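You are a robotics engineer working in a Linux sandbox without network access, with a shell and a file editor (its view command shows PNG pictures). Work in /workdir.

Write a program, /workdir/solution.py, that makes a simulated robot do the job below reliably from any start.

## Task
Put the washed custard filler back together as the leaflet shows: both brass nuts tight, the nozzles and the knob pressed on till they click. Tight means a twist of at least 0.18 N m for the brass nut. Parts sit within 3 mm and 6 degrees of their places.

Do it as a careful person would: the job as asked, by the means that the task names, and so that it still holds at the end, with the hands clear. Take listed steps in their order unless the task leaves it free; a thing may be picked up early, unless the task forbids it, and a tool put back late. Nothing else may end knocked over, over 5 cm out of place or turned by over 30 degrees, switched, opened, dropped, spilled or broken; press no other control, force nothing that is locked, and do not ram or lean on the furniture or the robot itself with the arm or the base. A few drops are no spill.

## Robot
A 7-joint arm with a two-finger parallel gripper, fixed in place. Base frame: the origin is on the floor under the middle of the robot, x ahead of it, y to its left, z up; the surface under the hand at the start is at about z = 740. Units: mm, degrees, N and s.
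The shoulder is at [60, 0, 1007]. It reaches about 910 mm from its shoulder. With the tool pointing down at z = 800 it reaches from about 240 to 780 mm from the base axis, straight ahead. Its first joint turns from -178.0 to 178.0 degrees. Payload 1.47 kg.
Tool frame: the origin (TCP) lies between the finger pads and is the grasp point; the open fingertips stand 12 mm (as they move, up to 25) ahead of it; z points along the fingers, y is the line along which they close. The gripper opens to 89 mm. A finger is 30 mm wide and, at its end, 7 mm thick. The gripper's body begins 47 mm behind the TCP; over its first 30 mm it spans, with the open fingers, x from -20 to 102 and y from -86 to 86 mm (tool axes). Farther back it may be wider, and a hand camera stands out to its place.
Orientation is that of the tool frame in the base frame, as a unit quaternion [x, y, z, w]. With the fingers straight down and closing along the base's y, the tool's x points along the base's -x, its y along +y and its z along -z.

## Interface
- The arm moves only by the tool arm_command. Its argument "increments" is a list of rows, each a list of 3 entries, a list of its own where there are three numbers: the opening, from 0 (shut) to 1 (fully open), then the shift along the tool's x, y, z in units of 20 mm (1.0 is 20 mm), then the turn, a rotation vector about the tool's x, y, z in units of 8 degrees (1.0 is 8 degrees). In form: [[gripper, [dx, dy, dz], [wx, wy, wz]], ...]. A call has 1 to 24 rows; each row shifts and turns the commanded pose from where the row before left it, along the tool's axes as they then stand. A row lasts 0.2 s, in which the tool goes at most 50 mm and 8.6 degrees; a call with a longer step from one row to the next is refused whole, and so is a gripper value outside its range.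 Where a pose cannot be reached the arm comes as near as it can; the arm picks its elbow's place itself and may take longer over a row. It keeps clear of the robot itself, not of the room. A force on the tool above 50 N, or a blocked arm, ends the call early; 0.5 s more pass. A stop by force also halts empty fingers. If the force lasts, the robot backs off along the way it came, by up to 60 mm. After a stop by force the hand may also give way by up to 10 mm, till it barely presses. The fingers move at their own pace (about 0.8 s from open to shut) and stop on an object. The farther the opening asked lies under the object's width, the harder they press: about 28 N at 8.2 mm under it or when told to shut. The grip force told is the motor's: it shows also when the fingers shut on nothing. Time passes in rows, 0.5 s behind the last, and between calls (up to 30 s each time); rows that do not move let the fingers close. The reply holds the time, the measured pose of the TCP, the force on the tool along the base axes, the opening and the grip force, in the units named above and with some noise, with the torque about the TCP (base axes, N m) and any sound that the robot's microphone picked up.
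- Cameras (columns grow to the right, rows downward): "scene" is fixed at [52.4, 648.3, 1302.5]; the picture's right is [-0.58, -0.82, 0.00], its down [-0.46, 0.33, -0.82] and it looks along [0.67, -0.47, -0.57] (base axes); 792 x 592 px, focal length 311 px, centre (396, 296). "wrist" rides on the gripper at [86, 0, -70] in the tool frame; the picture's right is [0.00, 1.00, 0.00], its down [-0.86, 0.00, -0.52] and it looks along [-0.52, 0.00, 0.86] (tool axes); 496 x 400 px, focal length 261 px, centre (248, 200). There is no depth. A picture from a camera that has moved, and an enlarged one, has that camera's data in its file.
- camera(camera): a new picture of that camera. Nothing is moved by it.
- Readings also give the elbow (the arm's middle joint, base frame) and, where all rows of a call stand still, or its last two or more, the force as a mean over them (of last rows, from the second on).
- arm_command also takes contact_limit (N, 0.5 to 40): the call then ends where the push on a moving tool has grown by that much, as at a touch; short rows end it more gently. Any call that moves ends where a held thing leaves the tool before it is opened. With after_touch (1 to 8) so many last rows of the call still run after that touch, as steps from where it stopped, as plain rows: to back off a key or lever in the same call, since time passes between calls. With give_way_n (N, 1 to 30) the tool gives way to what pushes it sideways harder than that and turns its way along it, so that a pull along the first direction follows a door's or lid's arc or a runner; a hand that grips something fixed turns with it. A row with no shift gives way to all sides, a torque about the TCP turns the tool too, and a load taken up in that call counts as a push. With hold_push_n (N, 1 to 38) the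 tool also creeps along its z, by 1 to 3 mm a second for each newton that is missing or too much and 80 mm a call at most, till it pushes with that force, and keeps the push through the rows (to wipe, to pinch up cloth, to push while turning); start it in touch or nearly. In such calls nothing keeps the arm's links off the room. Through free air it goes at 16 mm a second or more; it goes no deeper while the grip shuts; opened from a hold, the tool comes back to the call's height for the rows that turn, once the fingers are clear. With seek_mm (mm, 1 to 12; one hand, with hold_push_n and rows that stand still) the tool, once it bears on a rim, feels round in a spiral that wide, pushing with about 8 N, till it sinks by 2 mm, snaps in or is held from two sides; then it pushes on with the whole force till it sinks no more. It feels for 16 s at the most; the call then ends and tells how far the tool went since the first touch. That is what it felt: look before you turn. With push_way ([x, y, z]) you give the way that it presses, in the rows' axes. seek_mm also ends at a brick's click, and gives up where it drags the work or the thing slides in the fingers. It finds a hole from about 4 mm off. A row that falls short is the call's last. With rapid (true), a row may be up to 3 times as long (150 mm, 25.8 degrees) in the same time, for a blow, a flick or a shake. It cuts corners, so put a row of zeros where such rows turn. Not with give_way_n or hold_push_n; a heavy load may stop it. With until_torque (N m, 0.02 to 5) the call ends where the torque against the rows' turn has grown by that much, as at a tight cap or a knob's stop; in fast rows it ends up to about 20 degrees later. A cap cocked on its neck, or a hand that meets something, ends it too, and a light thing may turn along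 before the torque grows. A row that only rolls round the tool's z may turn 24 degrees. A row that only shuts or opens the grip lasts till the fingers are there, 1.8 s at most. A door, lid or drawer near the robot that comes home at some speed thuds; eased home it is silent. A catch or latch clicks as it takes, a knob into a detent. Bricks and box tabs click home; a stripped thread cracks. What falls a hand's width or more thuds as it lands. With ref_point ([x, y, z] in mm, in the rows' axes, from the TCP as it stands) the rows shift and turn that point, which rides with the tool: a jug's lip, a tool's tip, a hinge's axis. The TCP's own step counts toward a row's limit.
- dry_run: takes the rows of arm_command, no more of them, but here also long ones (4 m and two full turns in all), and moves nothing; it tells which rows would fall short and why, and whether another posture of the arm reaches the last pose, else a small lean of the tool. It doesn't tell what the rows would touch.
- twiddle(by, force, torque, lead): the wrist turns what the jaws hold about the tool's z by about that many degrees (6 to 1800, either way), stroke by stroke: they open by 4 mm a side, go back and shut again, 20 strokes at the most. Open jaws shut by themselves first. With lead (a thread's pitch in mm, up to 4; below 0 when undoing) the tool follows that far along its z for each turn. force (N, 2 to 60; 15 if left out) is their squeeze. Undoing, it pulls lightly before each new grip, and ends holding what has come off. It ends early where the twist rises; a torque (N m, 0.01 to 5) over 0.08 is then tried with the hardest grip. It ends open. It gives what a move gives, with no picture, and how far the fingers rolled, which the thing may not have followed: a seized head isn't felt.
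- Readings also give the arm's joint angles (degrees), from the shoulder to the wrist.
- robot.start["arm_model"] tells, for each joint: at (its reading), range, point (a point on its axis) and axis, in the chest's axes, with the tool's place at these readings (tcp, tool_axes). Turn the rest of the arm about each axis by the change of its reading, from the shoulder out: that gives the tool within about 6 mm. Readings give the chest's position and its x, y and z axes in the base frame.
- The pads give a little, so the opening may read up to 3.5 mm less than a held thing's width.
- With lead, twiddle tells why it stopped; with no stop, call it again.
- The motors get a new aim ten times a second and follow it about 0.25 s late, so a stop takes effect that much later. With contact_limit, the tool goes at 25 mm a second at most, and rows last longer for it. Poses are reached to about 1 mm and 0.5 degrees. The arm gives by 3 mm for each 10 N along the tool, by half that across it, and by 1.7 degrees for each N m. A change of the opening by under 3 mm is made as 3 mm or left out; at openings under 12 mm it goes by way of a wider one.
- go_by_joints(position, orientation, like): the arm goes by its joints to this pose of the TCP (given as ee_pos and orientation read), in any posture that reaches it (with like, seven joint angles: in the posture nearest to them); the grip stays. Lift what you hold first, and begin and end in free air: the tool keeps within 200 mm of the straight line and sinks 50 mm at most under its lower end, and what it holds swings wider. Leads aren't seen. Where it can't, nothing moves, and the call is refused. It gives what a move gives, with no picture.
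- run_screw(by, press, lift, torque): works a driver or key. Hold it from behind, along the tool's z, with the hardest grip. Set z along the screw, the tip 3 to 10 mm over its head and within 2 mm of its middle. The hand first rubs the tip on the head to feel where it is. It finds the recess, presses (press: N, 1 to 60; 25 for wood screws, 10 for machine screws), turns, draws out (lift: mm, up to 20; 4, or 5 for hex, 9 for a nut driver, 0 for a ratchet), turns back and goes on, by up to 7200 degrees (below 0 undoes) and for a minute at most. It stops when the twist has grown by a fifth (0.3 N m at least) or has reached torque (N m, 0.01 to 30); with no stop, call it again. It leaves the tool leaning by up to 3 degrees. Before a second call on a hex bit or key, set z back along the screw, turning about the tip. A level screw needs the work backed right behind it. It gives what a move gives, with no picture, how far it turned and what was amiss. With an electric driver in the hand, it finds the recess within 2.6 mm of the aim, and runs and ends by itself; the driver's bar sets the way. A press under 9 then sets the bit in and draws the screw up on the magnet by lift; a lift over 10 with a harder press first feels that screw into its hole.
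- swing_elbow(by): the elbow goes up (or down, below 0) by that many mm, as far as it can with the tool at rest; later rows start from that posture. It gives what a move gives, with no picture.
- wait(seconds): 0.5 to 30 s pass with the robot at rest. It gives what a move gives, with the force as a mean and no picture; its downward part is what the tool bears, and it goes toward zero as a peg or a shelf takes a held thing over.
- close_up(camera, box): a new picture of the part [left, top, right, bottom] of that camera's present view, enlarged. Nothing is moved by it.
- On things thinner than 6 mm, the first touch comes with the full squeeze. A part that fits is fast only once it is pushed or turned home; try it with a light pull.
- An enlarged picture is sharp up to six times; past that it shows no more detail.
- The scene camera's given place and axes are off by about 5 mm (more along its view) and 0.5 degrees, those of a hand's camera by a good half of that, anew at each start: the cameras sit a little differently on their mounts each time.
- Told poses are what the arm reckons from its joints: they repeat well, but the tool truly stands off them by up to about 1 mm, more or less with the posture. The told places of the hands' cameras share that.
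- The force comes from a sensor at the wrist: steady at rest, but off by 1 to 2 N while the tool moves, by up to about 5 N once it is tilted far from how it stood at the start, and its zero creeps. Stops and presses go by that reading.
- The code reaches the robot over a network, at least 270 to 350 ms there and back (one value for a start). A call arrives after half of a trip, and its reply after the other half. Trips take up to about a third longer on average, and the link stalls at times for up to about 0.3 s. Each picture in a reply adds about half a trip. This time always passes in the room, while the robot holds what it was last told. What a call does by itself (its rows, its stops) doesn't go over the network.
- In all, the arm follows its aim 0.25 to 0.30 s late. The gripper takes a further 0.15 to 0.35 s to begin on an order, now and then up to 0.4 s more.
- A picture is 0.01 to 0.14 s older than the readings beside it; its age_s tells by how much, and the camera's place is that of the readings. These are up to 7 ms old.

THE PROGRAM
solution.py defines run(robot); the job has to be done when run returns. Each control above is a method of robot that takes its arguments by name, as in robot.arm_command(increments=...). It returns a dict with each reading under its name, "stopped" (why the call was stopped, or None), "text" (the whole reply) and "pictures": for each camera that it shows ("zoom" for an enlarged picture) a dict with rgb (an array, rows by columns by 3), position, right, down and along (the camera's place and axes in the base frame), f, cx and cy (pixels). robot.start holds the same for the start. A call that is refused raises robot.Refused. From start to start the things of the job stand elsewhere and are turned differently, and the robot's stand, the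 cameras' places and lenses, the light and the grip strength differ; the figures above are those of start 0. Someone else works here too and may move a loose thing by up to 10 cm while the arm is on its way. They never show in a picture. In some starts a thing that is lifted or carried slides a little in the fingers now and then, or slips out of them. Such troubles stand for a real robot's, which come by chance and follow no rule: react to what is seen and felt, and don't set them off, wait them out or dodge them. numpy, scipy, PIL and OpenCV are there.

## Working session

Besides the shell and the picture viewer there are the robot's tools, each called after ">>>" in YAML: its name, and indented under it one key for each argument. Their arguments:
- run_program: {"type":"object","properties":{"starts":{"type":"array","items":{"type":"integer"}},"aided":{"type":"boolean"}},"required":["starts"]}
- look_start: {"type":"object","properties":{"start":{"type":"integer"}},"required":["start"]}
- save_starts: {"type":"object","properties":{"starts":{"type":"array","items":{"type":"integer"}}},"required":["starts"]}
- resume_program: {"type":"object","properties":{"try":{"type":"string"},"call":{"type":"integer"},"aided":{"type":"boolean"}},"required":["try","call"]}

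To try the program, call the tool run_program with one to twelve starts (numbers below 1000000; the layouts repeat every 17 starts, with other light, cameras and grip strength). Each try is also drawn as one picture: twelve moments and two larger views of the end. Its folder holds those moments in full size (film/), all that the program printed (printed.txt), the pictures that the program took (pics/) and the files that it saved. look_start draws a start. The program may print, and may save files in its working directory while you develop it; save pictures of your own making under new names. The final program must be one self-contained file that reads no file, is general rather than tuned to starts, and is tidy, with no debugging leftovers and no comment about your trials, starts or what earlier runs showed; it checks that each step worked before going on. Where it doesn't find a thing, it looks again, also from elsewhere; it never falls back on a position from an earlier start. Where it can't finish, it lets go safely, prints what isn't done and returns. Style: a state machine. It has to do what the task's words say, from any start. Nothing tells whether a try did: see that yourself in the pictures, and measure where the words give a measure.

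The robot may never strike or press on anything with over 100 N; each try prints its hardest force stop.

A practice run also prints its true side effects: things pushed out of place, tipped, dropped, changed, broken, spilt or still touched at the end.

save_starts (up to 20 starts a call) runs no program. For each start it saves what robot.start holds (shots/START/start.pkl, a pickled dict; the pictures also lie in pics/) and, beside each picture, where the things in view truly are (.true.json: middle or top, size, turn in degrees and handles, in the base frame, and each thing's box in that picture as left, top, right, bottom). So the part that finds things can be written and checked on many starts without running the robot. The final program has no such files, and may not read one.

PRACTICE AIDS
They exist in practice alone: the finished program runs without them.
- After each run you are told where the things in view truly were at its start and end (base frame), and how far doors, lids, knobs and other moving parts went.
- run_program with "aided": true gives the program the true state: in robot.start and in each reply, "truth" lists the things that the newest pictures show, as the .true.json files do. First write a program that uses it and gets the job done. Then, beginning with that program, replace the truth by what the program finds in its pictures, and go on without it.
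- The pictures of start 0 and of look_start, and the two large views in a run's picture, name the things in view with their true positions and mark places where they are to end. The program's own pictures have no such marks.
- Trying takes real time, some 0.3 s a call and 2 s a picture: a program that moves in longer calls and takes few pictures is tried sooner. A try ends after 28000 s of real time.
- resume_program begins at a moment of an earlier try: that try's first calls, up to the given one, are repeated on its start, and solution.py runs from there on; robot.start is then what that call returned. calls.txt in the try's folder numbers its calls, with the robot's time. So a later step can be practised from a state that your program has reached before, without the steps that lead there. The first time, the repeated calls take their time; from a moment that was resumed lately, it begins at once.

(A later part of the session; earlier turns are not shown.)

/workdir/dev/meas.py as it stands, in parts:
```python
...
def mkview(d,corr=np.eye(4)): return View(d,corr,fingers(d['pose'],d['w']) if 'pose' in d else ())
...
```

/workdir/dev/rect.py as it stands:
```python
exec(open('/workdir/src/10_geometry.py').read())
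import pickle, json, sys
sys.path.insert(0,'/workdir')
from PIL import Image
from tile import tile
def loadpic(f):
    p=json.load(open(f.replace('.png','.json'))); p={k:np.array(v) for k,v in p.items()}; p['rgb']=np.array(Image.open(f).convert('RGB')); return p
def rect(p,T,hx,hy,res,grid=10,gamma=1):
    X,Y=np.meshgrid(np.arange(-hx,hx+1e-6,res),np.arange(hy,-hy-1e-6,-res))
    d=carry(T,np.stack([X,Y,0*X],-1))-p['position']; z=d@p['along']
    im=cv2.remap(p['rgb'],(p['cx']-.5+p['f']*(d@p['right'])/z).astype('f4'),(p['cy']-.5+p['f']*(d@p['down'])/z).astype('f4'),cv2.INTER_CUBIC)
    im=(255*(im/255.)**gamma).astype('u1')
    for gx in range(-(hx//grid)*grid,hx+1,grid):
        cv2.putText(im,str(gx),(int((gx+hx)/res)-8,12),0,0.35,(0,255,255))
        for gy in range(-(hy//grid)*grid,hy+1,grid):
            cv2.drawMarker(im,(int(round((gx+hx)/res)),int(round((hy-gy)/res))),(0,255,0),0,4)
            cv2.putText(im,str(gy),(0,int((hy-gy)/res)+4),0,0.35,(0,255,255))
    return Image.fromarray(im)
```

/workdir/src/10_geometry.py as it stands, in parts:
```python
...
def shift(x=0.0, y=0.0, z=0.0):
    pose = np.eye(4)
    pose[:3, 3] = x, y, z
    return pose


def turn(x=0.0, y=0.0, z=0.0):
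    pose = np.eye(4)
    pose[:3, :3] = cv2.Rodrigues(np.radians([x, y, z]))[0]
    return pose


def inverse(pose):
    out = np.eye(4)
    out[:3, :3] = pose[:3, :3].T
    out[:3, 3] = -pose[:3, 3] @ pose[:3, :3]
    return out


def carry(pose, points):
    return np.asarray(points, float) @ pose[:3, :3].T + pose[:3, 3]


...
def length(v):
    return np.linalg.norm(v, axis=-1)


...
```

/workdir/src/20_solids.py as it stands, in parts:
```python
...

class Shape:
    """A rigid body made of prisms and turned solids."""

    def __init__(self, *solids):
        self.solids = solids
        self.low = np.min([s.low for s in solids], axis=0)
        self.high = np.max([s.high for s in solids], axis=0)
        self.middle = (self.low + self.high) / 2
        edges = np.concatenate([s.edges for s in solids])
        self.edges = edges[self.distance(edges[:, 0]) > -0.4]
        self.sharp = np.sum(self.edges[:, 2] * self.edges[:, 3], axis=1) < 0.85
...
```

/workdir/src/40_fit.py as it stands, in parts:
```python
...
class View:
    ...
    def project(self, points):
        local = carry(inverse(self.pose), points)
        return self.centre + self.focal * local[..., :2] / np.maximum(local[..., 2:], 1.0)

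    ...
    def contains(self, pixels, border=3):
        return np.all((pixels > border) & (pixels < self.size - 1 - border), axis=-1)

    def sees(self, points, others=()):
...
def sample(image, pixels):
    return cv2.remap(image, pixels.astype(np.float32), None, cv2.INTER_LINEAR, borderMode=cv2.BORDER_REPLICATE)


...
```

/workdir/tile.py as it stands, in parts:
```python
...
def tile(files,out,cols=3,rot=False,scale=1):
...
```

>>> run_program:
  starts: [1,2,3,5,6,7,10,11,12,14,15,16]
  aided: true

```text
start 1: the program ran to its end; ended at 35 s after 23 calls; force stops 0; side effects: none; picture: runs/006_start1/film.png
truly, at the start (base frame, mm): custard filler base middle [448.0, 10.0, 809.0], turned -90.0 degrees; wear plate middle [316.0, 381.0, 756.0], turned -88.0 degrees; pump gasket middle [406.0, 383.0, 755.0], turned -88.0 degrees; pump cover middle [515.0, 435.0, 764.0], turned -71.0 degrees; pump housing middle [537.0, 187.0, 752.0], turned -89.0 degrees; lobe rotor middle [302.0, -35.0, 751.0], turned 75.0 degrees; lobe rotor middle [435.0, 205.0, 751.0], turned 151.0 degrees; hopper middle [594.0, -178.0, 800.0], turned -4.0 degrees; follower plate middle [600.0, -337.0, 769.0], turned 21.0 degrees; hopper lid middle [362.0, -346.0, 757.0], turned -88.0 degrees; drip tray middle [353.0, -241.0, 750.0], turned 3.0 degrees; brass nut middle [298.0, 145.0, 747.0], turned -165.0 degrees; filling nozzle middle [375.0, -117.0, 747.0], turned -107.0 degrees; brass nut middle [312.0, 199.0, 747.0], turned -53.0 degrees; filling nozzle middle [468.0, -240.0, 747.0], turned -81.0 degrees; dose knob middle [617.0, -57.0, 749.0], turned 6.0 degrees
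truly, at the end (base frame, mm): custard filler base middle [448.0, 10.0, 809.0], turned -90.0 degrees; wear plate middle [316.0, 381.0, 756.0], turned -88.0 degrees; pump gasket middle [406.0, 383.0, 755.0], turned -88.0 degrees; pump cover middle [515.0, 435.0, 764.0], turned -71.0 degrees; pump housing middle [537.0, 187.0, 752.0], turned -89.0 degrees; lobe rotor middle [302.0, -35.0, 751.0], turned 75.0 degrees; lobe rotor middle [435.0, 205.0, 751.0], turned 151.0 degrees; hopper middle [594.0, -178.0, 800.0], turned -4.0 degrees; follower plate middle [600.0, -337.0, 769.0], turned 21.0 degrees; hopper lid middle [362.0, -346.0, 757.0], turned -88.0 degrees; drip tray middle [353.0, -241.0, 750.0], turned 3.0 degrees; brass nut middle [298.0, 145.0, 747.0], turned -165.0 degrees; filling nozzle middle [375.0, -117.0, 747.0], turned -107.0 degrees; brass nut middle [312.0, 199.0, 747.0], turned -53.0 degrees; filling nozzle middle [468.0, -240.0, 747.0], turned -81.0 degrees; dose knob middle [617.0, -57.0, 749.0], turned 6.0 degrees

start 2: the program ran to its end; ended at 31 s after 22 calls; force stops 0; side effects: none; picture: runs/006_start2/film.png
truly, at the start (base frame, mm): custard filler base middle [546.0, -30.0, 809.0], turned -90.0 degrees; wear plate middle [405.0, 330.0, 756.0], turned -94.0 degrees; pump gasket middle [495.0, 323.0, 755.0], turned -94.0 degrees; pump cover middle [594.0, 356.0, 765.0], turned -77.0 degrees; pump housing middle [607.0, 150.0, 752.0], turned -79.0 degrees; lobe rotor middle [426.0, 105.0, 751.0], turned 170.0 degrees; lobe rotor middle [407.0, 165.0, 751.0], turned -92.0 degrees; hopper middle [775.0, -198.0, 800.0], turned -77.0 degrees; follower plate middle [654.0, -391.0, 769.0], turned 58.0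 degrees; hopper lid middle [462.0, -424.0, 757.0], turned 92.0 degrees; drip tray middle [469.0, -311.0, 750.0], turned 8.0 degrees; brass nut middle [409.0, -1.0, 747.0], turned -67.0 degrees; filling nozzle middle [444.0, -154.0, 747.0], turned -86.0 degrees; brass nut middle [488.0, 194.0, 747.0], turned -22.0 degrees; filling nozzle middle [463.0, -223.0, 747.0], turned -73.0 degrees; dose knob middle [396.0, -53.0, 749.0], turned 83.0 degrees
truly, at the end (base frame, mm): custard filler base middle [546.0, -30.0, 809.0], turned -90.0 degrees; wear plate middle [405.0, 330.0, 756.0], turned -94.0 degrees; pump gasket middle [495.0, 323.0, 755.0], turned -94.0 degrees; pump cover middle [594.0, 356.0, 765.0], turned -77.0 degrees; pump housing middle [607.0, 150.0, 752.0], turned -79.0 degrees; lobe rotor middle [426.0, 105.0, 751.0], turned 170.0 degrees; lobe rotor middle [407.0, 165.0, 751.0], turned -92.0 degrees; hopper middle [775.0, -198.0, 800.0], turned -77.0 degrees; follower plate middle [654.0, -391.0, 769.0], turned 58.0 degrees; hopper lid middle [462.0, -424.0, 757.0], turned 92.0 degrees; drip tray middle [469.0, -311.0, 750.0], turned 8.0 degrees; brass nut middle [409.0, -1.0, 747.0], turned -67.0 degrees; filling nozzle middle [444.0, -154.0, 747.0], turned -86.0 degrees; brass nut middle [488.0, 194.0, 747.0], turned -22.0 degrees; filling nozzle middle [463.0, -223.0, 747.0], turned -73.0 degrees; dose knob middle [396.0, -53.0, 749.0], turned 83.0 degrees

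start 3: the program ran to its end; ended at 35 s after 22 calls; force stops 0; side effects: none; picture: runs/006_start3/film.png
truly, at the start (base frame, mm): custard filler base middle [497.0, 303.0, 809.0], turned -44.0 degrees; wear plate middle [117.0, 464.0, 756.0], turned -43.0 degrees; pump gasket middle [179.0, 529.0, 755.0], turned -43.0 degrees; pump cover middle [181.0, 646.0, 761.0], turned 174.0 degrees; pump housing middle [398.0, 479.0, 752.0], turned -53.0 degrees; lobe rotor middle [216.0, 363.0, 751.0], turned -1.0 degrees; lobe rotor middle [333.0, 419.0, 751.0], turned -165.0 degrees; hopper middle [803.0, 267.0, 800.0], turned 164.0 degrees; follower plate middle [844.0, 71.0, 769.0], turned -163.0 degrees; hopper lid middle [682.0, -19.0, 757.0], turned 134.0 degrees; drip tray middle [582.0, 26.0, 750.0], turned 48.0 degrees; brass nut middle [252.0, 296.0, 747.0], turned -19.0 degrees; filling nozzle middle [490.0, 91.0, 747.0], turned -42.0 degrees; brass nut middle [576.0, 176.0, 747.0], turned 158.0 degrees; filling nozzle middle [554.0, 82.0, 747.0], turned -51.0 degrees; dose knob middle [333.0, 219.0, 749.0], turned -14.0 degrees
truly, at the end (base frame, mm): custard filler base middle [497.0, 303.0, 809.0], turned -44.0 degrees; wear plate middle [117.0, 464.0, 756.0], turned -43.0 degrees; pump gasket middle [179.0, 529.0, 755.0], turned -43.0 degrees; pump cover middle [181.0, 646.0, 761.0], turned 174.0 degrees; pump housing middle [398.0, 479.0, 752.0], turned -53.0 degrees; lobe rotor middle [216.0, 363.0, 751.0], turned -1.0 degrees; lobe rotor middle [333.0, 419.0, 751.0], turned -165.0 degrees; hopper middle [803.0, 267.0, 800.0], turned 164.0 degrees; follower plate middle [844.0, 71.0, 769.0], turned -163.0 degrees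; hopper lid middle [682.0, -19.0, 757.0], turned 134.0 degrees; drip tray middle [582.0, 26.0, 750.0], turned 48.0 degrees; brass nut middle [252.0, 296.0, 747.0], turned -19.0 degrees; filling nozzle middle [490.0, 91.0, 747.0], turned -42.0 degrees; brass nut middle [576.0, 176.0, 747.0], turned 158.0 degrees; filling nozzle middle [554.0, 82.0, 747.0], turned -51.0 degrees; dose knob middle [333.0, 219.0, 749.0], turned -14.0 degrees

start 5: the program ran to its end; ended at 35 s after 22 calls; force stops 0; side effects: none; picture: runs/006_start5/film.png
truly, at the start (base frame, mm): custard filler base middle [405.0, 365.0, 809.0], turned -53.0 degrees; wear plate middle [80.0, 565.0, 756.0], turned -37.0 degrees; pump gasket middle [134.0, 637.0, 755.0], turned -37.0 degrees; pump cover middle [152.0, 727.0, 765.0], turned 136.0 degrees; pump housing middle [302.0, 568.0, 752.0], turned -42.0 degrees; lobe rotor middle [183.0, 492.0, 751.0], turned 151.0 degrees; lobe rotor middle [241.0, 422.0, 751.0], turned -175.0 degrees; hopper middle [611.0, 336.0, 805.0], turned -45.0 degrees; follower plate middle [791.0, 206.0, 769.0], turned 39.0 degrees; hopper lid middle [593.0, -22.0, 757.0], turned 10.0 degrees; drip tray middle [615.0, 174.0, 750.0], turned 25.0 degrees; brass nut middle [192.0, 366.0, 747.0], turned -110.0 degrees; filling nozzle middle [453.0, 213.0, 747.0], turned -44.0 degrees; brass nut middle [57.0, 479.0, 747.0], turned -78.0 degrees; filling nozzle middle [484.0, 135.0, 747.0], turned -60.0 degrees; dose knob middle [520.0, 466.0, 749.0], turned -123.0 degrees
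truly, at the end (base frame, mm): custard filler base middle [405.0, 365.0, 809.0], turned -53.0 degrees; wear plate middle [80.0, 565.0, 756.0], turned -37.0 degrees; pump gasket middle [134.0, 637.0, 755.0], turned -37.0 degrees; pump cover middle [152.0, 727.0, 765.0], turned 136.0 degrees; pump housing middle [302.0, 568.0, 752.0], turned -42.0 degrees; lobe rotor middle [183.0, 492.0, 751.0], turned 151.0 degrees; lobe rotor middle [241.0, 422.0, 751.0], turned -175.0 degrees; hopper middle [611.0, 336.0, 805.0], turned -45.0 degrees; follower plate middle [791.0, 206.0, 769.0], turned 39.0 degrees; hopper lid middle [593.0, -22.0, 757.0], turned 10.0 degrees; drip tray middle [615.0, 174.0, 750.0], turned 25.0 degrees; brass nut middle [192.0, 366.0, 747.0], turned -110.0 degrees; filling nozzle middle [453.0, 213.0, 747.0], turned -44.0 degrees; brass nut middle [57.0, 479.0, 747.0], turned -78.0 degrees; filling nozzle middle [484.0, 135.0, 747.0], turned -60.0 degrees; dose knob middle [520.0, 466.0, 749.0], turned -123.0 degrees

start 6: the program ran to its end; ended at 35 s after 23 calls; force stops 0; side effects: none; picture: runs/006_start6/film.png
truly, at the start (base frame, mm): custard filler base middle [473.0, 276.0, 809.0], turned 134.0 degrees; wear plate middle [138.0, 484.0, 756.0], turned -46.0 degrees; pump gasket middle [203.0, 546.0, 755.0], turned -46.0 degrees; pump cover middle [197.0, 678.0, 759.0], turned -48.0 degrees; pump housing middle [362.0, 458.0, 752.0], turned -65.0 degrees; lobe rotor middle [246.0, 372.0, 751.0], turned 70.0 degrees; lobe rotor middle [309.0, 326.0, 751.0], turned 76.0 degrees; hopper middle [777.0, 307.0, 800.0], turned 52.0 degrees; follower plate middle [650.0, 395.0, 769.0], turned -135.0 degrees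; hopper lid middle [703.0, -60.0, 757.0], turned 120.0 degrees; drip tray middle [582.0, 21.0, 750.0], turned 31.0 degrees; brass nut middle [320.0, 225.0, 747.0], turned 11.0 degrees; filling nozzle middle [502.0, 132.0, 747.0], turned -26.0 degrees; brass nut middle [187.0, 348.0, 747.0], turned -141.0 degrees; filling nozzle middle [576.0, 112.0, 747.0], turned -49.0 degrees; dose knob middle [362.0, 164.0, 749.0], turned -138.0 degrees
truly, at the end (base frame, mm): custard filler base middle [473.0, 276.0, 809.0], turned 134.0 degrees; wear plate middle [138.0, 484.0, 756.0], turned -46.0 degrees; pump gasket middle [203.0, 546.0, 755.0], turned -46.0 degrees; pump cover middle [197.0, 678.0, 759.0], turned -48.0 degrees; pump housing middle [362.0, 458.0, 752.0], turned -65.0 degrees; lobe rotor middle [246.0, 372.0, 751.0], turned 70.0 degrees; lobe rotor middle [309.0, 326.0, 751.0], turned 76.0 degrees; hopper middle [777.0, 307.0, 800.0], turned 52.0 degrees; follower plate middle [650.0, 395.0, 769.0], turned -135.0 degrees; hopper lid middle [703.0, -60.0, 757.0], turned 120.0 degrees; drip tray middle [582.0, 21.0, 750.0], turned 31.0 degrees; brass nut middle [320.0, 225.0, 747.0], turned 11.0 degrees; filling nozzle middle [502.0, 132.0, 747.0], turned -26.0 degrees; brass nut middle [187.0, 348.0, 747.0], turned -141.0 degrees; filling nozzle middle [576.0, 112.0, 747.0], turned -49.0 degrees; dose knob middle [362.0, 164.0, 749.0], turned -138.0 degrees

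start 7: the program ran to its end; ended at 35 s after 22 calls; force stops 0; side effects: none; picture: runs/006_start7/film.png
truly, at the start (base frame, mm): custard filler base middle [500.0, 322.0, 809.0], turned -46.0 degrees; wear plate middle [187.0, 502.0, 756.0], turned -41.0 degrees; pump gasket middle [247.0, 570.0, 755.0], turned -41.0 degrees; pump cover middle [306.0, 637.0, 765.0], turned -41.0 degrees; pump housing middle [405.0, 492.0, 752.0], turned -45.0 degrees; lobe rotor middle [279.0, 327.0, 751.0], turned 88.0 degrees; lobe rotor middle [376.0, 383.0, 751.0], turned 135.0 degrees; hopper middle [768.0, 322.0, 800.0], turned -152.0 degrees; follower plate middle [852.0, 192.0, 769.0], turned -179.0 degrees; hopper lid middle [719.0, -24.0, 757.0], turned 117.0 degrees; drip tray middle [661.0, 104.0, 750.0], turned 46.0 degrees; brass nut middle [440.0, 557.0, 747.0], turned 94.0 degrees; filling nozzle middle [521.0, 161.0, 747.0], turned -45.0 degrees; brass nut middle [224.0, 376.0, 747.0], turned -24.0 degrees; filling nozzle middle [612.0, 182.0, 747.0], turned -55.0 degrees; dose knob middle [415.0, 217.0, 749.0], turned 121.0 degrees
truly, at the end (base frame, mm): custard filler base middle [500.0, 322.0, 809.0], turned -46.0 degrees; wear plate middle [187.0, 502.0, 756.0], turned -41.0 degrees; pump gasket middle [247.0, 570.0, 755.0], turned -41.0 degrees; pump cover middle [306.0, 637.0, 765.0], turned -41.0 degrees; pump housing middle [405.0, 492.0, 752.0], turned -45.0 degrees; lobe rotor middle [279.0, 327.0, 751.0], turned 88.0 degrees; lobe rotor middle [376.0, 383.0, 751.0], turned 135.0 degrees; hopper middle [768.0, 322.0, 800.0], turned -152.0 degrees; follower plate middle [852.0, 192.0, 769.0], turned -179.0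 degrees; hopper lid middle [719.0, -24.0, 757.0], turned 117.0 degrees; drip tray middle [661.0, 104.0, 750.0], turned 46.0 degrees; brass nut middle [440.0, 557.0, 747.0], turned 94.0 degrees; filling nozzle middle [521.0, 161.0, 747.0], turned -45.0 degrees; brass nut middle [224.0, 376.0, 747.0], turned -24.0 degrees; filling nozzle middle [612.0, 182.0, 747.0], turned -55.0 degrees; dose knob middle [415.0, 217.0, 749.0], turned 121.0 degrees

start 10: the program ran to its end; ended at 38 s after 23 calls; force stops 0; side effects: none; picture: runs/006_start10/film.png
truly, at the start (base frame, mm): custard filler base middle [327.0, 370.0, 809.0], turned -49.0 degrees; wear plate middle [-13.0, 563.0, 756.0], turned -50.0 degrees; pump gasket middle [56.0, 621.0, 755.0], turned -50.0 degrees; pump cover middle [59.0, 740.0, 760.0], turned 138.0 degrees; pump housing middle [198.0, 508.0, 752.0], turned -32.0 degrees; lobe rotor middle [128.0, 390.0, 751.0], turned 59.0 degrees; lobe rotor middle [174.0, 323.0, 751.0], turned -45.0 degrees; hopper middle [580.0, 201.0, 800.0], turned 49.0 degrees; follower plate middle [697.0, 110.0, 769.0], turned 97.0 degrees; hopper lid middle [543.0, -7.0, 757.0], turned 140.0 degrees; drip tray middle [478.0, 95.0, 750.0], turned 53.0 degrees; brass nut middle [-75.0, 519.0, 747.0], turned 161.0 degrees; filling nozzle middle [383.0, 204.0, 747.0], turned -55.0 degrees; brass nut middle [301.0, 200.0, 747.0], turned -14.0 degrees; filling nozzle middle [440.0, 180.0, 747.0], turned -58.0 degrees; dose knob middle [509.0, 409.0, 749.0], turned -62.0 degrees
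truly, at the end (base frame, mm): custard filler base middle [327.0, 370.0, 809.0], turned -49.0 degrees; wear plate middle [-13.0, 563.0, 756.0], turned -50.0 degrees; pump gasket middle [56.0, 621.0, 755.0], turned -50.0 degrees; pump cover middle [59.0, 740.0, 760.0], turned 138.0 degrees; pump housing middle [198.0, 508.0, 752.0], turned -32.0 degrees; lobe rotor middle [128.0, 390.0, 751.0], turned 59.0 degrees; lobe rotor middle [174.0, 323.0, 751.0], turned -45.0 degrees; hopper middle [580.0, 201.0, 800.0], turned 49.0 degrees; follower plate middle [697.0, 110.0, 769.0], turned 97.0 degrees; hopper lid middle [543.0, -7.0, 757.0], turned 140.0 degrees; drip tray middle [478.0, 95.0, 750.0], turned 53.0 degrees; brass nut middle [-75.0, 519.0, 747.0], turned 161.0 degrees; filling nozzle middle [383.0, 204.0, 747.0], turned -55.0 degrees; brass nut middle [301.0, 200.0, 747.0], turned -14.0 degrees; filling nozzle middle [440.0, 180.0, 747.0], turned -58.0 degrees; dose knob middle [509.0, 409.0, 749.0], turned -62.0 degrees

start 11: the program ran to its end; ended at 33 s after 22 calls; force stops 0; side effects: none; picture: runs/006_start11/film.png
truly, at the start (base frame, mm): custard filler base middle [379.0, 339.0, 809.0], turned -43.0 degrees; wear plate middle [32.0, 522.0, 756.0], turned -40.0 degrees; pump gasket middle [90.0, 591.0, 755.0], turned -40.0 degrees; pump cover middle [73.0, 696.0, 761.0], turned 149.0 degrees; pump housing middle [304.0, 540.0, 752.0], turned -46.0 degrees; lobe rotor middle [187.0, 497.0, 751.0], turned -129.0 degrees; lobe rotor middle [251.0, 201.0, 751.0], turned 63.0 degrees; hopper middle [589.0, 438.0, 800.0], turned -169.0 degrees; follower plate middle [698.0, 103.0, 769.0], turned -82.0 degrees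; hopper lid middle [606.0, -7.0, 757.0], turned -46.0 degrees; drip tray middle [500.0, 95.0, 750.0], turned 32.0 degrees; brass nut middle [265.0, 418.0, 747.0], turned 66.0 degrees; filling nozzle middle [399.0, 159.0, 747.0], turned -67.0 degrees; brass nut middle [240.0, 465.0, 747.0], turned 88.0 degrees; filling nozzle middle [429.0, 118.0, 747.0], turned -45.0 degrees; dose knob middle [133.0, 410.0, 749.0], turned -72.0 degrees
truly, at the end (base frame, mm): custard filler base middle [379.0, 339.0, 809.0], turned -43.0 degrees; wear plate middle [32.0, 522.0, 756.0], turned -40.0 degrees; pump gasket middle [90.0, 591.0, 755.0], turned -40.0 degrees; pump cover middle [73.0, 696.0, 761.0], turned 149.0 degrees; pump housing middle [304.0, 540.0, 752.0], turned -46.0 degrees; lobe rotor middle [187.0, 497.0, 751.0], turned -129.0 degrees; lobe rotor middle [251.0, 201.0, 751.0], turned 63.0 degrees; hopper middle [589.0, 438.0, 800.0], turned -169.0 degrees; follower plate middle [698.0, 103.0, 769.0], turned -82.0 degrees; hopper lid middle [606.0, -7.0, 757.0], turned -46.0 degrees; drip tray middle [500.0, 95.0, 750.0], turned 32.0 degrees; brass nut middle [265.0, 418.0, 747.0], turned 66.0 degrees; brass nut middle [240.0, 465.0, 747.0], turned 88.0 degrees; dose knob middle [133.0, 410.0, 749.0], turned -72.0 degrees; hopper stand middle [549.0, 245.0, 749.0], turned 135.0 degrees; leaflet middle [366.0, 693.0, 873.0], turned -45.0 degrees

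start 12: the program ran to its end; ended at 34 s after 22 calls; force stops 0; side effects: none; picture: runs/006_start12/film.png
truly, at the start (base frame, mm): custard filler base middle [354.0, 379.0, 809.0], turned -40.0 degrees; wear plate middle [-54.0, 555.0, 756.0], turned -50.0 degrees; pump gasket middle [15.0, 613.0, 755.0], turned -50.0 degrees; pump cover middle [27.0, 742.0, 760.0], turned -37.0 degrees; pump housing middle [234.0, 546.0, 752.0], turned -29.0 degrees; lobe rotor middle [78.0, 495.0, 751.0], turned -117.0 degrees; lobe rotor middle [177.0, 445.0, 751.0], turned 128.0 degrees; hopper middle [561.0, 307.0, 805.0], turned -41.0 degrees; follower plate middle [624.0, 114.0, 769.0], turned 12.0 degrees; hopper lid middle [503.0, -1.0, 757.0], turned 63.0 degrees; drip tray middle [467.0, 129.0, 750.0], turned 48.0 degrees; brass nut middle [210.0, 279.0, 747.0], turned -9.0 degrees; filling nozzle middle [341.0, 177.0, 747.0], turned -55.0 degrees; brass nut middle [130.0, 400.0, 747.0], turned 109.0 degrees; filling nozzle middle [372.0, 132.0, 747.0], turned -39.0 degrees; dose knob middle [456.0, 230.0, 749.0], turned 160.0 degrees
truly, at the end (base frame, mm): custard filler base middle [354.0, 379.0, 809.0], turned -40.0 degrees; wear plate middle [-54.0, 555.0, 756.0], turned -50.0 degrees; pump gasket middle [15.0, 613.0, 755.0], turned -50.0 degrees; pump cover middle [27.0, 742.0, 760.0], turned -37.0 degrees; pump housing middle [234.0, 546.0, 752.0], turned -29.0 degrees; lobe rotor middle [78.0, 495.0, 751.0], turned -117.0 degrees; lobe rotor middle [177.0, 445.0, 751.0], turned 128.0 degrees; hopper middle [561.0, 307.0, 805.0], turned -41.0 degrees; follower plate middle [624.0, 114.0, 769.0], turned 12.0 degrees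; hopper lid middle [503.0, -1.0, 757.0], turned 63.0 degrees; drip tray middle [467.0, 129.0, 750.0], turned 48.0 degrees; brass nut middle [210.0, 279.0, 747.0], turned -9.0 degrees; filling nozzle middle [341.0, 177.0, 747.0], turned -55.0 degrees; brass nut middle [130.0, 400.0, 747.0], turned 109.0 degrees; filling nozzle middle [372.0, 132.0, 747.0], turned -39.0 degrees; dose knob middle [456.0, 230.0, 749.0], turned 160.0 degrees

start 14: the program ran to its end; ended at 33 s after 22 calls; force stops 0; side effects: none; picture: runs/006_start14/film.png
truly, at the start (base frame, mm): custard filler base middle [489.0, 54.0, 809.0], turned -93.0 degrees; wear plate middle [401.0, 455.0, 756.0], turned -85.0 degrees; pump gasket middle [491.0, 462.0, 755.0], turned -85.0 degrees; pump cover middle [560.0, 541.0, 761.0], turned 124.0 degrees; pump housing middle [534.0, 262.0, 752.0], turned -90.0 degrees; lobe rotor middle [425.0, 324.0, 751.0], turned -163.0 degrees; lobe rotor middle [435.0, 244.0, 751.0], turned 132.0 degrees; hopper middle [670.0, 7.0, 805.0], turned -94.0 degrees; follower plate middle [606.0, -203.0, 769.0], turned -64.0 degrees; hopper lid middle [422.0, -320.0, 757.0], turned 48.0 degrees; drip tray middle [375.0, -188.0, 750.0], turned -5.0 degrees; brass nut middle [343.0, 319.0, 747.0], turned 88.0 degrees; filling nozzle middle [381.0, -65.0, 747.0], turned -90.0 degrees; brass nut middle [606.0, 230.0, 747.0], turned -83.0 degrees; filling nozzle middle [485.0, -208.0, 747.0], turned -90.0 degrees; dose knob middle [346.0, 76.0, 749.0], turned -64.0 degrees
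truly, at the end (base frame, mm): custard filler base middle [489.0, 54.0, 809.0], turned -93.0 degrees; wear plate middle [401.0, 455.0, 756.0], turned -85.0 degrees; pump gasket middle [491.0, 462.0, 755.0], turned -85.0 degrees; pump cover middle [560.0, 541.0, 761.0], turned 124.0 degrees; pump housing middle [534.0, 262.0, 752.0], turned -90.0 degrees; lobe rotor middle [425.0, 324.0, 751.0], turned -163.0 degrees; lobe rotor middle [435.0, 244.0, 751.0], turned 132.0 degrees; hopper middle [670.0, 7.0, 805.0], turned -94.0 degrees; follower plate middle [606.0, -203.0, 769.0], turned -64.0 degrees; hopper lid middle [422.0, -320.0, 757.0], turned 48.0 degrees; drip tray middle [375.0, -188.0, 750.0], turned -5.0 degrees; brass nut middle [343.0, 319.0, 747.0], turned 88.0 degrees; filling nozzle middle [381.0, -65.0, 747.0], turned -90.0 degrees; brass nut middle [606.0, 230.0, 747.0], turned -83.0 degrees; filling nozzle middle [485.0, -208.0, 747.0], turned -90.0 degrees; dose knob middle [346.0, 76.0, 749.0], turned -64.0 degrees

start 15: the program ran to its end; ended at 38 s after 22 calls; force stops 0; side effects: none; picture: runs/006_start15/film.png
truly, at the start (base frame, mm): custard filler base middle [403.0, 303.0, 809.0], turned -43.0 degrees; wear plate middle [65.0, 490.0, 756.0], turned -46.0 degrees; pump gasket middle [130.0, 552.0, 755.0], turned -46.0 degrees; pump cover middle [195.0, 614.0, 765.0], turned -46.0 degrees; pump housing middle [296.0, 465.0, 752.0], turned -47.0 degrees; lobe rotor middle [260.0, 207.0, 751.0], turned -151.0 degrees; lobe rotor middle [213.0, 279.0, 751.0], turned 174.0 degrees; hopper middle [685.0, 310.0, 800.0], turned 133.0 degrees; follower plate middle [780.0, 90.0, 769.0], turned 108.0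 degrees; hopper lid middle [616.0, -66.0, 757.0], turned -8.0 degrees; drip tray middle [528.0, 65.0, 750.0], turned 50.0 degrees; brass nut middle [157.0, 317.0, 747.0], turned 73.0 degrees; filling nozzle middle [450.0, 146.0, 747.0], turned -49.0 degrees; brass nut middle [193.0, 389.0, 747.0], turned 149.0 degrees; filling nozzle middle [446.0, 67.0, 747.0], turned -45.0 degrees; dose knob middle [254.0, 342.0, 749.0], turned -110.0 degrees
truly, at the end (base frame, mm): custard filler base middle [403.0, 303.0, 809.0], turned -43.0 degrees; wear plate middle [65.0, 490.0, 756.0], turned -46.0 degrees; pump gasket middle [130.0, 552.0, 755.0], turned -46.0 degrees; pump cover middle [195.0, 614.0, 765.0], turned -46.0 degrees; pump housing middle [296.0, 465.0, 752.0], turned -47.0 degrees; lobe rotor middle [260.0, 207.0, 751.0], turned -151.0 degrees; lobe rotor middle [213.0, 279.0, 751.0], turned 174.0 degrees; hopper middle [685.0, 310.0, 800.0], turned 133.0 degrees; follower plate middle [780.0, 90.0, 769.0], turned 108.0 degrees; hopper lid middle [616.0, -66.0, 757.0], turned -8.0 degrees; drip tray middle [528.0, 65.0, 750.0], turned 50.0 degrees; brass nut middle [157.0, 317.0, 747.0], turned 73.0 degrees; filling nozzle middle [450.0, 146.0, 747.0], turned -49.0 degrees; brass nut middle [193.0, 389.0, 747.0], turned 149.0 degrees; filling nozzle middle [446.0, 67.0, 747.0], turned -45.0 degrees; dose knob middle [254.0, 342.0, 749.0], turned -110.0 degrees

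start 16: the program ran to its end; ended at 38 s after 22 calls; force stops 0; side effects: none; picture: runs/006_start16/film.png
truly, at the start (base frame, mm): custard filler base middle [337.0, 387.0, 809.0], turned -43.0 degrees; wear plate middle [-30.0, 547.0, 756.0], turned -44.0 degrees; pump gasket middle [33.0, 612.0, 755.0], turned -44.0 degrees; pump cover middle [95.0, 676.0, 765.0], turned -44.0 degrees; pump housing middle [229.0, 555.0, 752.0], turned -33.0 degrees; lobe rotor middle [184.0, 426.0, 751.0], turned 157.0 degrees; lobe rotor middle [106.0, 455.0, 751.0], turned 54.0 degrees; hopper middle [556.0, 411.0, 791.0], turned -22.0 degrees; follower plate middle [569.0, 177.0, 769.0], turned -132.0 degrees; hopper lid middle [536.0, 15.0, 757.0], turned 135.0 degrees; drip tray middle [437.0, 83.0, 750.0], turned 46.0 degrees; brass nut middle [164.0, 349.0, 747.0], turned 35.0 degrees; filling nozzle middle [333.0, 195.0, 747.0], turned -65.0 degrees; brass nut middle [423.0, 229.0, 747.0], turned -29.0 degrees; filling nozzle middle [393.0, 134.0, 747.0], turned -64.0 degrees; dose knob middle [655.0, 270.0, 749.0], turned -82.0 degrees
truly, at the end (base frame, mm): custard filler base middle [337.0, 387.0, 809.0], turned -43.0 degrees; wear plate middle [-30.0, 547.0, 756.0], turned -44.0 degrees; pump gasket middle [33.0, 612.0, 755.0], turned -44.0 degrees; pump cover middle [95.0, 676.0, 765.0], turned -44.0 degrees; pump housing middle [229.0, 555.0, 752.0], turned -33.0 degrees; lobe rotor middle [184.0, 426.0, 751.0], turned 157.0 degrees; lobe rotor middle [106.0, 455.0, 751.0], turned 54.0 degrees; hopper middle [556.0, 411.0, 791.0], turned -22.0 degrees; follower plate middle [569.0, 177.0, 769.0], turned -132.0 degrees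; hopper lid middle [536.0, 15.0, 757.0], turned 135.0 degrees; drip tray middle [437.0, 83.0, 750.0], turned 46.0 degrees; brass nut middle [164.0, 349.0, 747.0], turned 35.0 degrees; filling nozzle middle [333.0, 195.0, 747.0], turned -65.0 degrees; brass nut middle [423.0, 229.0, 747.0], turned -29.0 degrees; filling nozzle middle [393.0, 134.0, 747.0], turned -64.0 degrees; dose knob middle [655.0, 270.0, 749.0], turned -82.0 degrees
```

```bash
cd /workdir; python3 - <<'E'
s=open('src/20_solids.py').read()
s=s.replace('''class Shape:
    """A rigid body made of prisms and turned solids."""
''','''class Moved:
    """A solid set at another pose."""

    def __init__(self, solid, pose):
        self.solid, self.back = solid, inverse(pose)
        self.edges = solid.edges @ pose[:3, :3].T
        self.edges[:, 0] += pose[:3, 3]
        corners = carry(pose, box_corners(solid))
        self.low, self.high = corners.min(axis=0), corners.max(axis=0)

    def distance(self, points):
        return self.solid.distance(carry(self.back, points))


def box_corners(body):
    return np.stack(np.meshgrid(*zip(body.low, body.high)), axis=-1).reshape(-1, 3)


class Shape:
    """A rigid body made of solids."""
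''')
open('src/20_solids.py','w').write(s)
E
cat > dev/data.py <<'E'
import glob,pickle
def survey(s):
    f=sorted(glob.glob(f'/workdir/runs/00[56]_start{s}/d.pkl'))[-1]
    return pickle.load(open(f,'rb'))
STARTS=[0,1,2,3,4,5,6,7,8,9,10,11,12,14,15,16]
E
python3 -c "
exec(open('dev/meas.py').read()); exec(open('dev/data.py').read())
ims=[]
for s in (1,2,3,11,14,16):
    T,D=survey(s); V=[mkview(d) for d in D if d['tag']=='survey']
    yaw=0 if s in (0,1,2,14) else 45
    X,Y=np.meshgrid(np.arange(-700,700,1.5),np.arange(1000,150,-1.5))
    P=carry(turn(z=yaw-90),np.stack([X,Y,0*X+740],-1)); acc=[]
    for v in V:
        m=np.ones((400,496),'f4')
        for sh,p in v.screens:
            for so in sh.solids: cv2.fillConvexPoly(m,cv2.convexHull(v.project(carry(p,so.edges[:,0])).astype('i4')),0)
        m=cv2.erode(m,np.ones((9,9)))
        px=v.project(P); w=(sample(m,px)>.9)&v.contains(px); acc.append((sample(v.rgb,px),w/(1e4+length(P[...,:2]-v.eye[:2])**2)**4))
    im=(sum(a*w[...,None] for a,w in acc)/(1e-40+sum(w for a,w in acc))[...,None]).astype('u1')
    for gx in range(-600,700,100):
        cv2.putText(im,str(gx),(int((gx+700)/1.5)-10,12),0,0.4,(0,255,255))
        for gy in range(200,1000,100):
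            cv2.drawMarker(im,(int((gx+700)/1.5),int((1000-gy)/1.5)),(0,255,0),0,6); cv2.putText(im,str(gy),(0,int((1000-gy)/1.5)+4),0,0.4,(0,255,255))
    ims.append(Image.fromarray(im))
tile(ims,'pics/a.png',2)
"
```

```text
(no output)
```

View /workdir/pics/a.png

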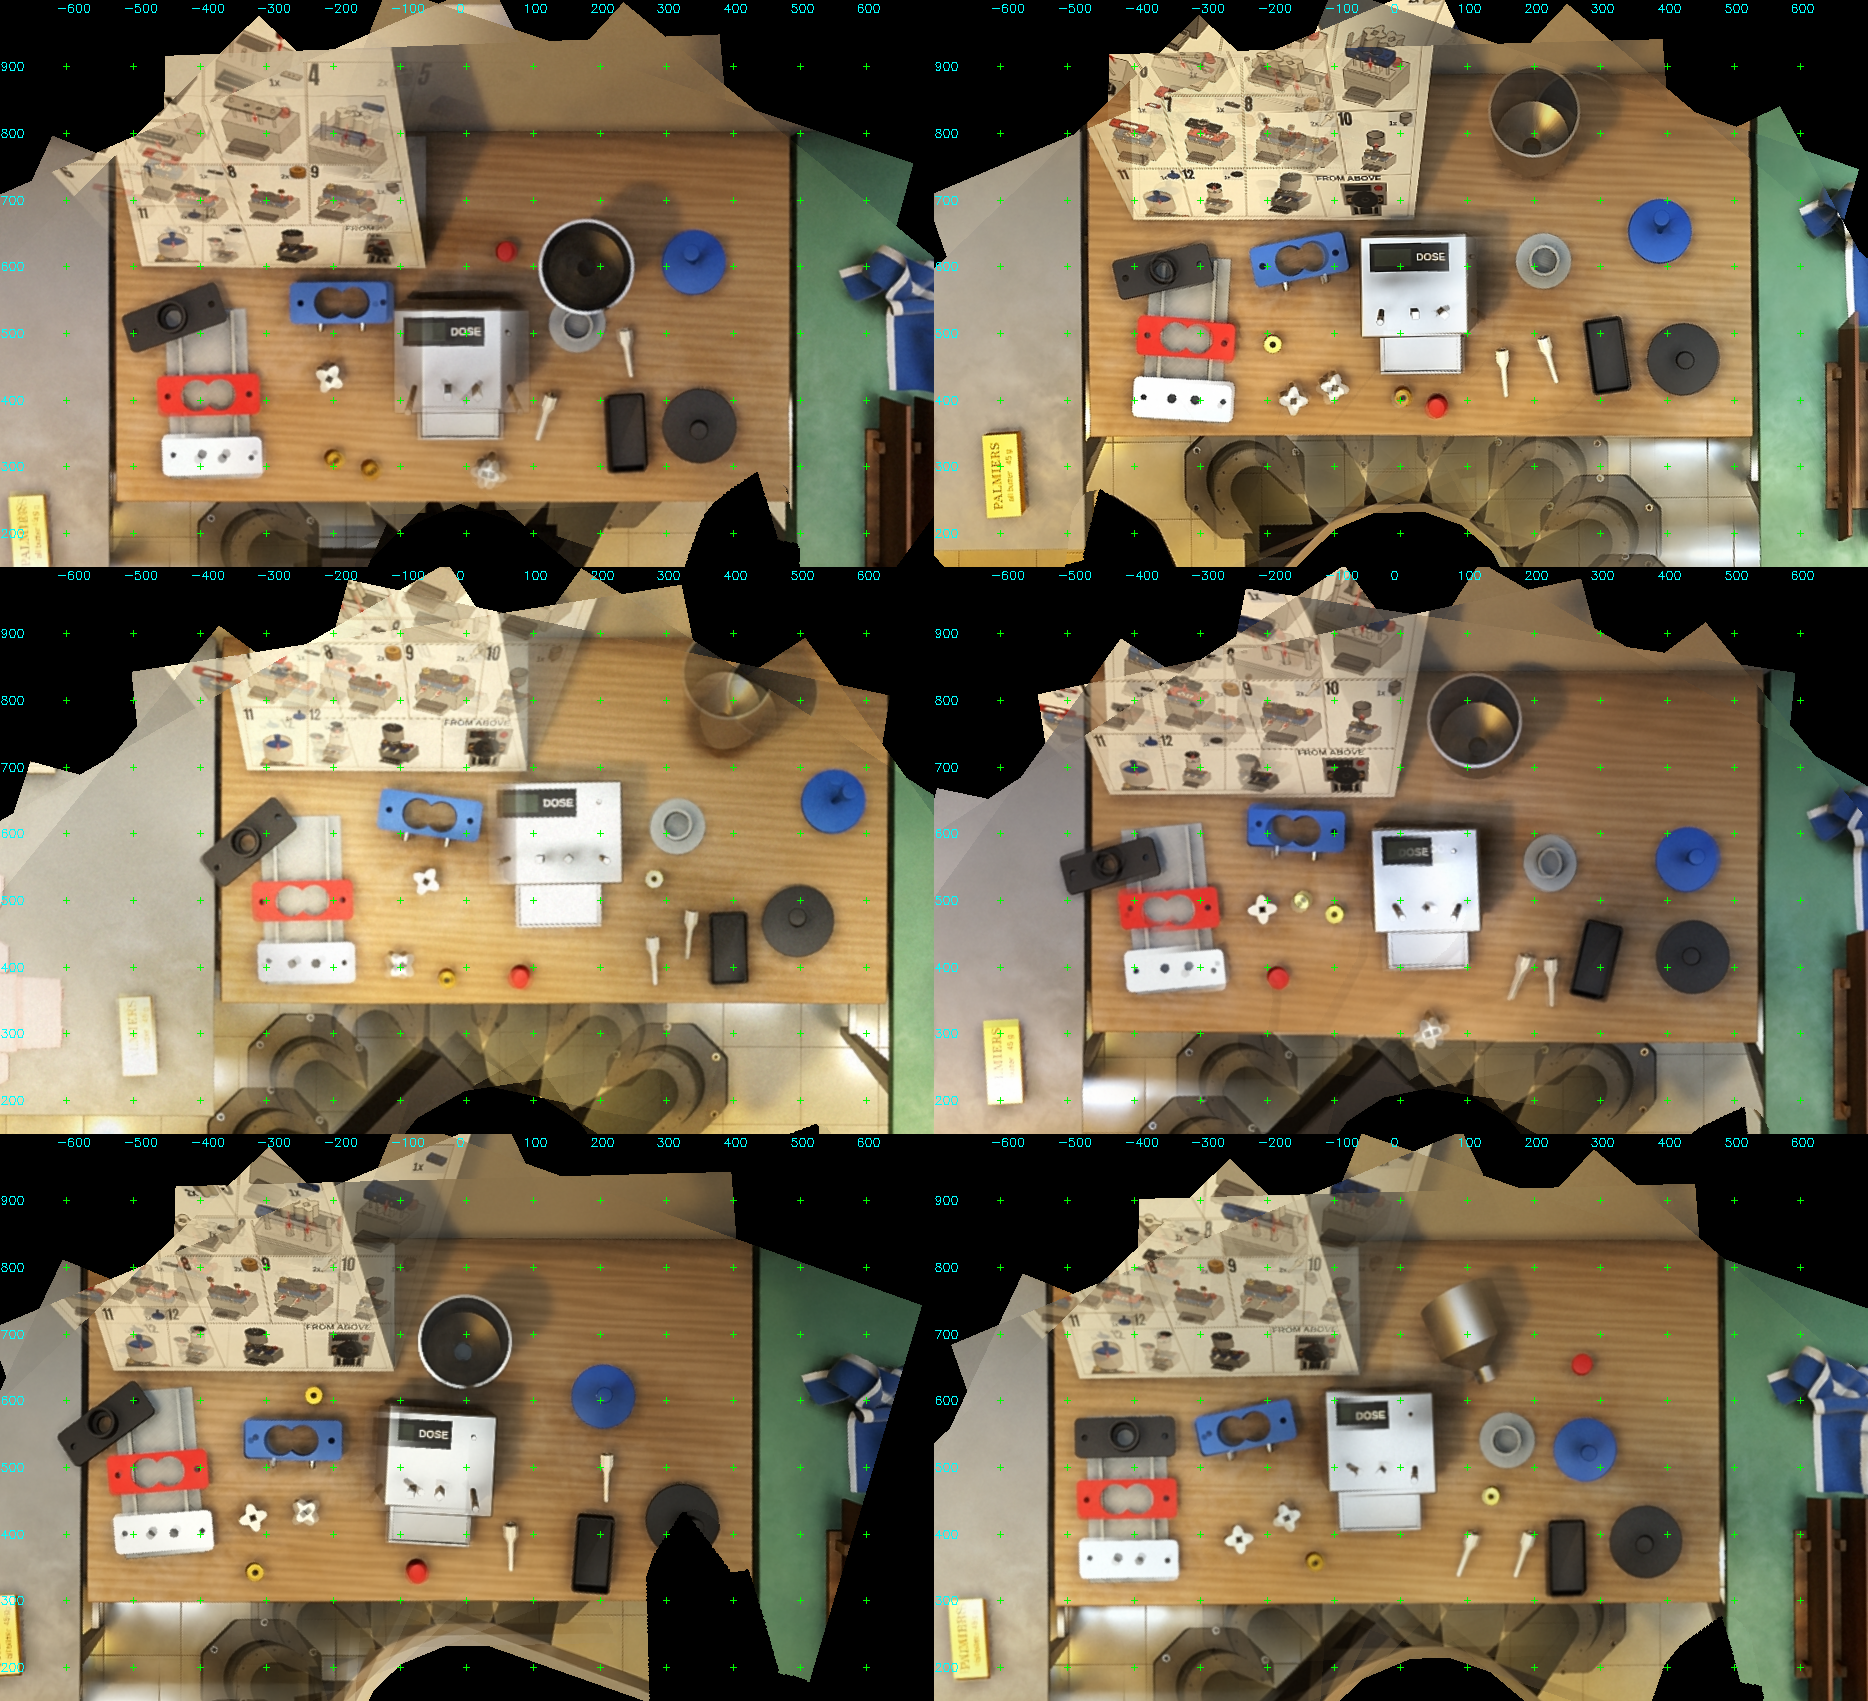

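```bash
cd /workdir; python3 -c "
exec(open('dev/meas.py').read()); exec(open('dev/data.py').read())
np.set_printoptions(precision=2,suppress=True,linewidth=200)
off={'custard filler base':(0,30,11),'wear plate':(38,15,3),'pump gasket':(50,18,2),'pump cover':(42,15,-4),'pump housing':(50,20,12),'lobe rotor':(11,0,11),'follower plate':(32,0,-24),'hopper lid':(35,0,-7),'drip tray':(0,0,-6),'brass nut':(9,0,7),'dose knob':(0,0,9),'filling nozzle':(0,26,10)}
R={};W=[]
for s in STARTS:
    T,D=survey(s)
    for d in D:
        if d['tag']!='survey': continue
        v=mkview(d); c=v.rgb[::3,::3].reshape(-1,3)+8; L=np.log(c); m=(L[:,0]-L[:,2]>.45)&(L[:,0]-L[:,1]>.2)&(L[:,0]-L[:,1]<.7)&(c[:,0]>70)
        if m.mean()<.08: continue
        w=np.median(L[m],0); W.append([w[1],w[0]-w[1],w[2]-w[1]])
        for t in T:
            if t['name'] in off:
                p=carry(shift(*t['centre'])@turn(z=t['yaw']),[off[t['name']]])
                if v.sees(p)[0] and length((p[0]-v.eye)[:2])<250:
                    l=np.log(sample(v.rgb,v.project(p)[None])[0,0]+8)-w; R.setdefault(t['name'],[]).append([l[1],l[0]-l[1],l[2]-l[1]])
                if t['name'] in ('brass nut','hopper lid'):
                  for a in range(0,360,60):
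                    p=carry(shift(*t['centre'][:2],740)@turn(z=a),[(t['size'][0]/2+10,0,0)])
                    if v.sees(p)[0] and length((p[0]-v.eye)[:2])<200:
                        l=np.log(sample(v.rgb,v.project(p)[None])[0,0]+8)-w; R.setdefault('wood',[]).append([l[1],l[0]-l[1],l[2]-l[1]])
print('abs wood',np.percentile(W,[0,10,50,90,100],axis=0).T)
for k,v in R.items(): print(k.ljust(20),*np.percentile(v,[2,15,50,85,98],axis=0).T)
"
```

```text
abs wood [[ 4.65  4.72  4.92  5.09  5.2 ]
 [ 0.22  0.25  0.27  0.3   0.31]
 [-0.86 -0.72 -0.47 -0.4  -0.32]]
follower plate       [-0.55 -0.44 -0.35 -0.15  0.04] [-0.89 -0.85 -0.75 -0.66 -0.58] [0.84 0.95 1.05 1.11 1.14]
hopper lid           [-0.8  -0.7  -0.62 -0.53 -0.42] [-0.29 -0.25 -0.22 -0.17 -0.13] [0.32 0.34 0.37 0.4  0.43]
wood                 [-0.28 -0.11  0.01  0.14  0.3 ] [-0.21 -0.05 -0.01  0.03  0.07] [-0.1  -0.02  0.05  0.14  0.29]
drip tray            [-0.87 -0.78 -0.65 -0.56 -0.37] [-0.29 -0.25 -0.21 -0.17 -0.14] [0.3  0.32 0.35 0.39 0.42]
filling nozzle       [-0.03  0.54  0.7   0.76  0.79] [-0.29 -0.27 -0.25 -0.22 -0.06] [0.03 0.28 0.33 0.39 0.43]
dose knob            [-0.91 -0.75 -0.63 -0.38 -0.23] [0.65 0.73 0.93 1.06 1.19] [0.09 0.14 0.25 0.33 0.45]
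custard filler base  [0.21 0.54 0.63 0.75 0.82] [-0.31 -0.29 -0.26 -0.25 -0.23] [0.34 0.39 0.42 0.46 0.49]
pump housing         [-0.38 -0.2  -0.08  0.13  0.23] [-0.82 -0.75 -0.64 -0.56 -0.47] [0.74 0.8  0.89 1.06 1.18]
pump gasket          [-0.97 -0.89 -0.71 -0.54 -0.34] [0.61 0.87 0.99 1.08 1.21] [0.09 0.17 0.3  0.42 0.47]
pump cover           [-1.28 -0.99 -0.85 -0.65 -0.46] [-0.23 -0.21 -0.18 -0.15 -0.09] [0.28 0.37 0.42 0.57 0.61]
lobe rotor           [0.37 0.51 0.6  0.71 0.85] [-0.3  -0.28 -0.26 -0.24 -0.16] [0.21 0.36 0.44 0.53 0.62]
brass nut            [-1.32 -0.18  0.3   0.56  0.75] [-0.27 -0.22 -0.09  0.1   0.36] [-0.93 -0.75 -0.45  0.14  0.25]
wear plate           [0.37 0.46 0.52 0.62 0.7 ] [-0.31 -0.29 -0.27 -0.25 -0.24] [0.45 0.49 0.56 0.64 0.72]
```

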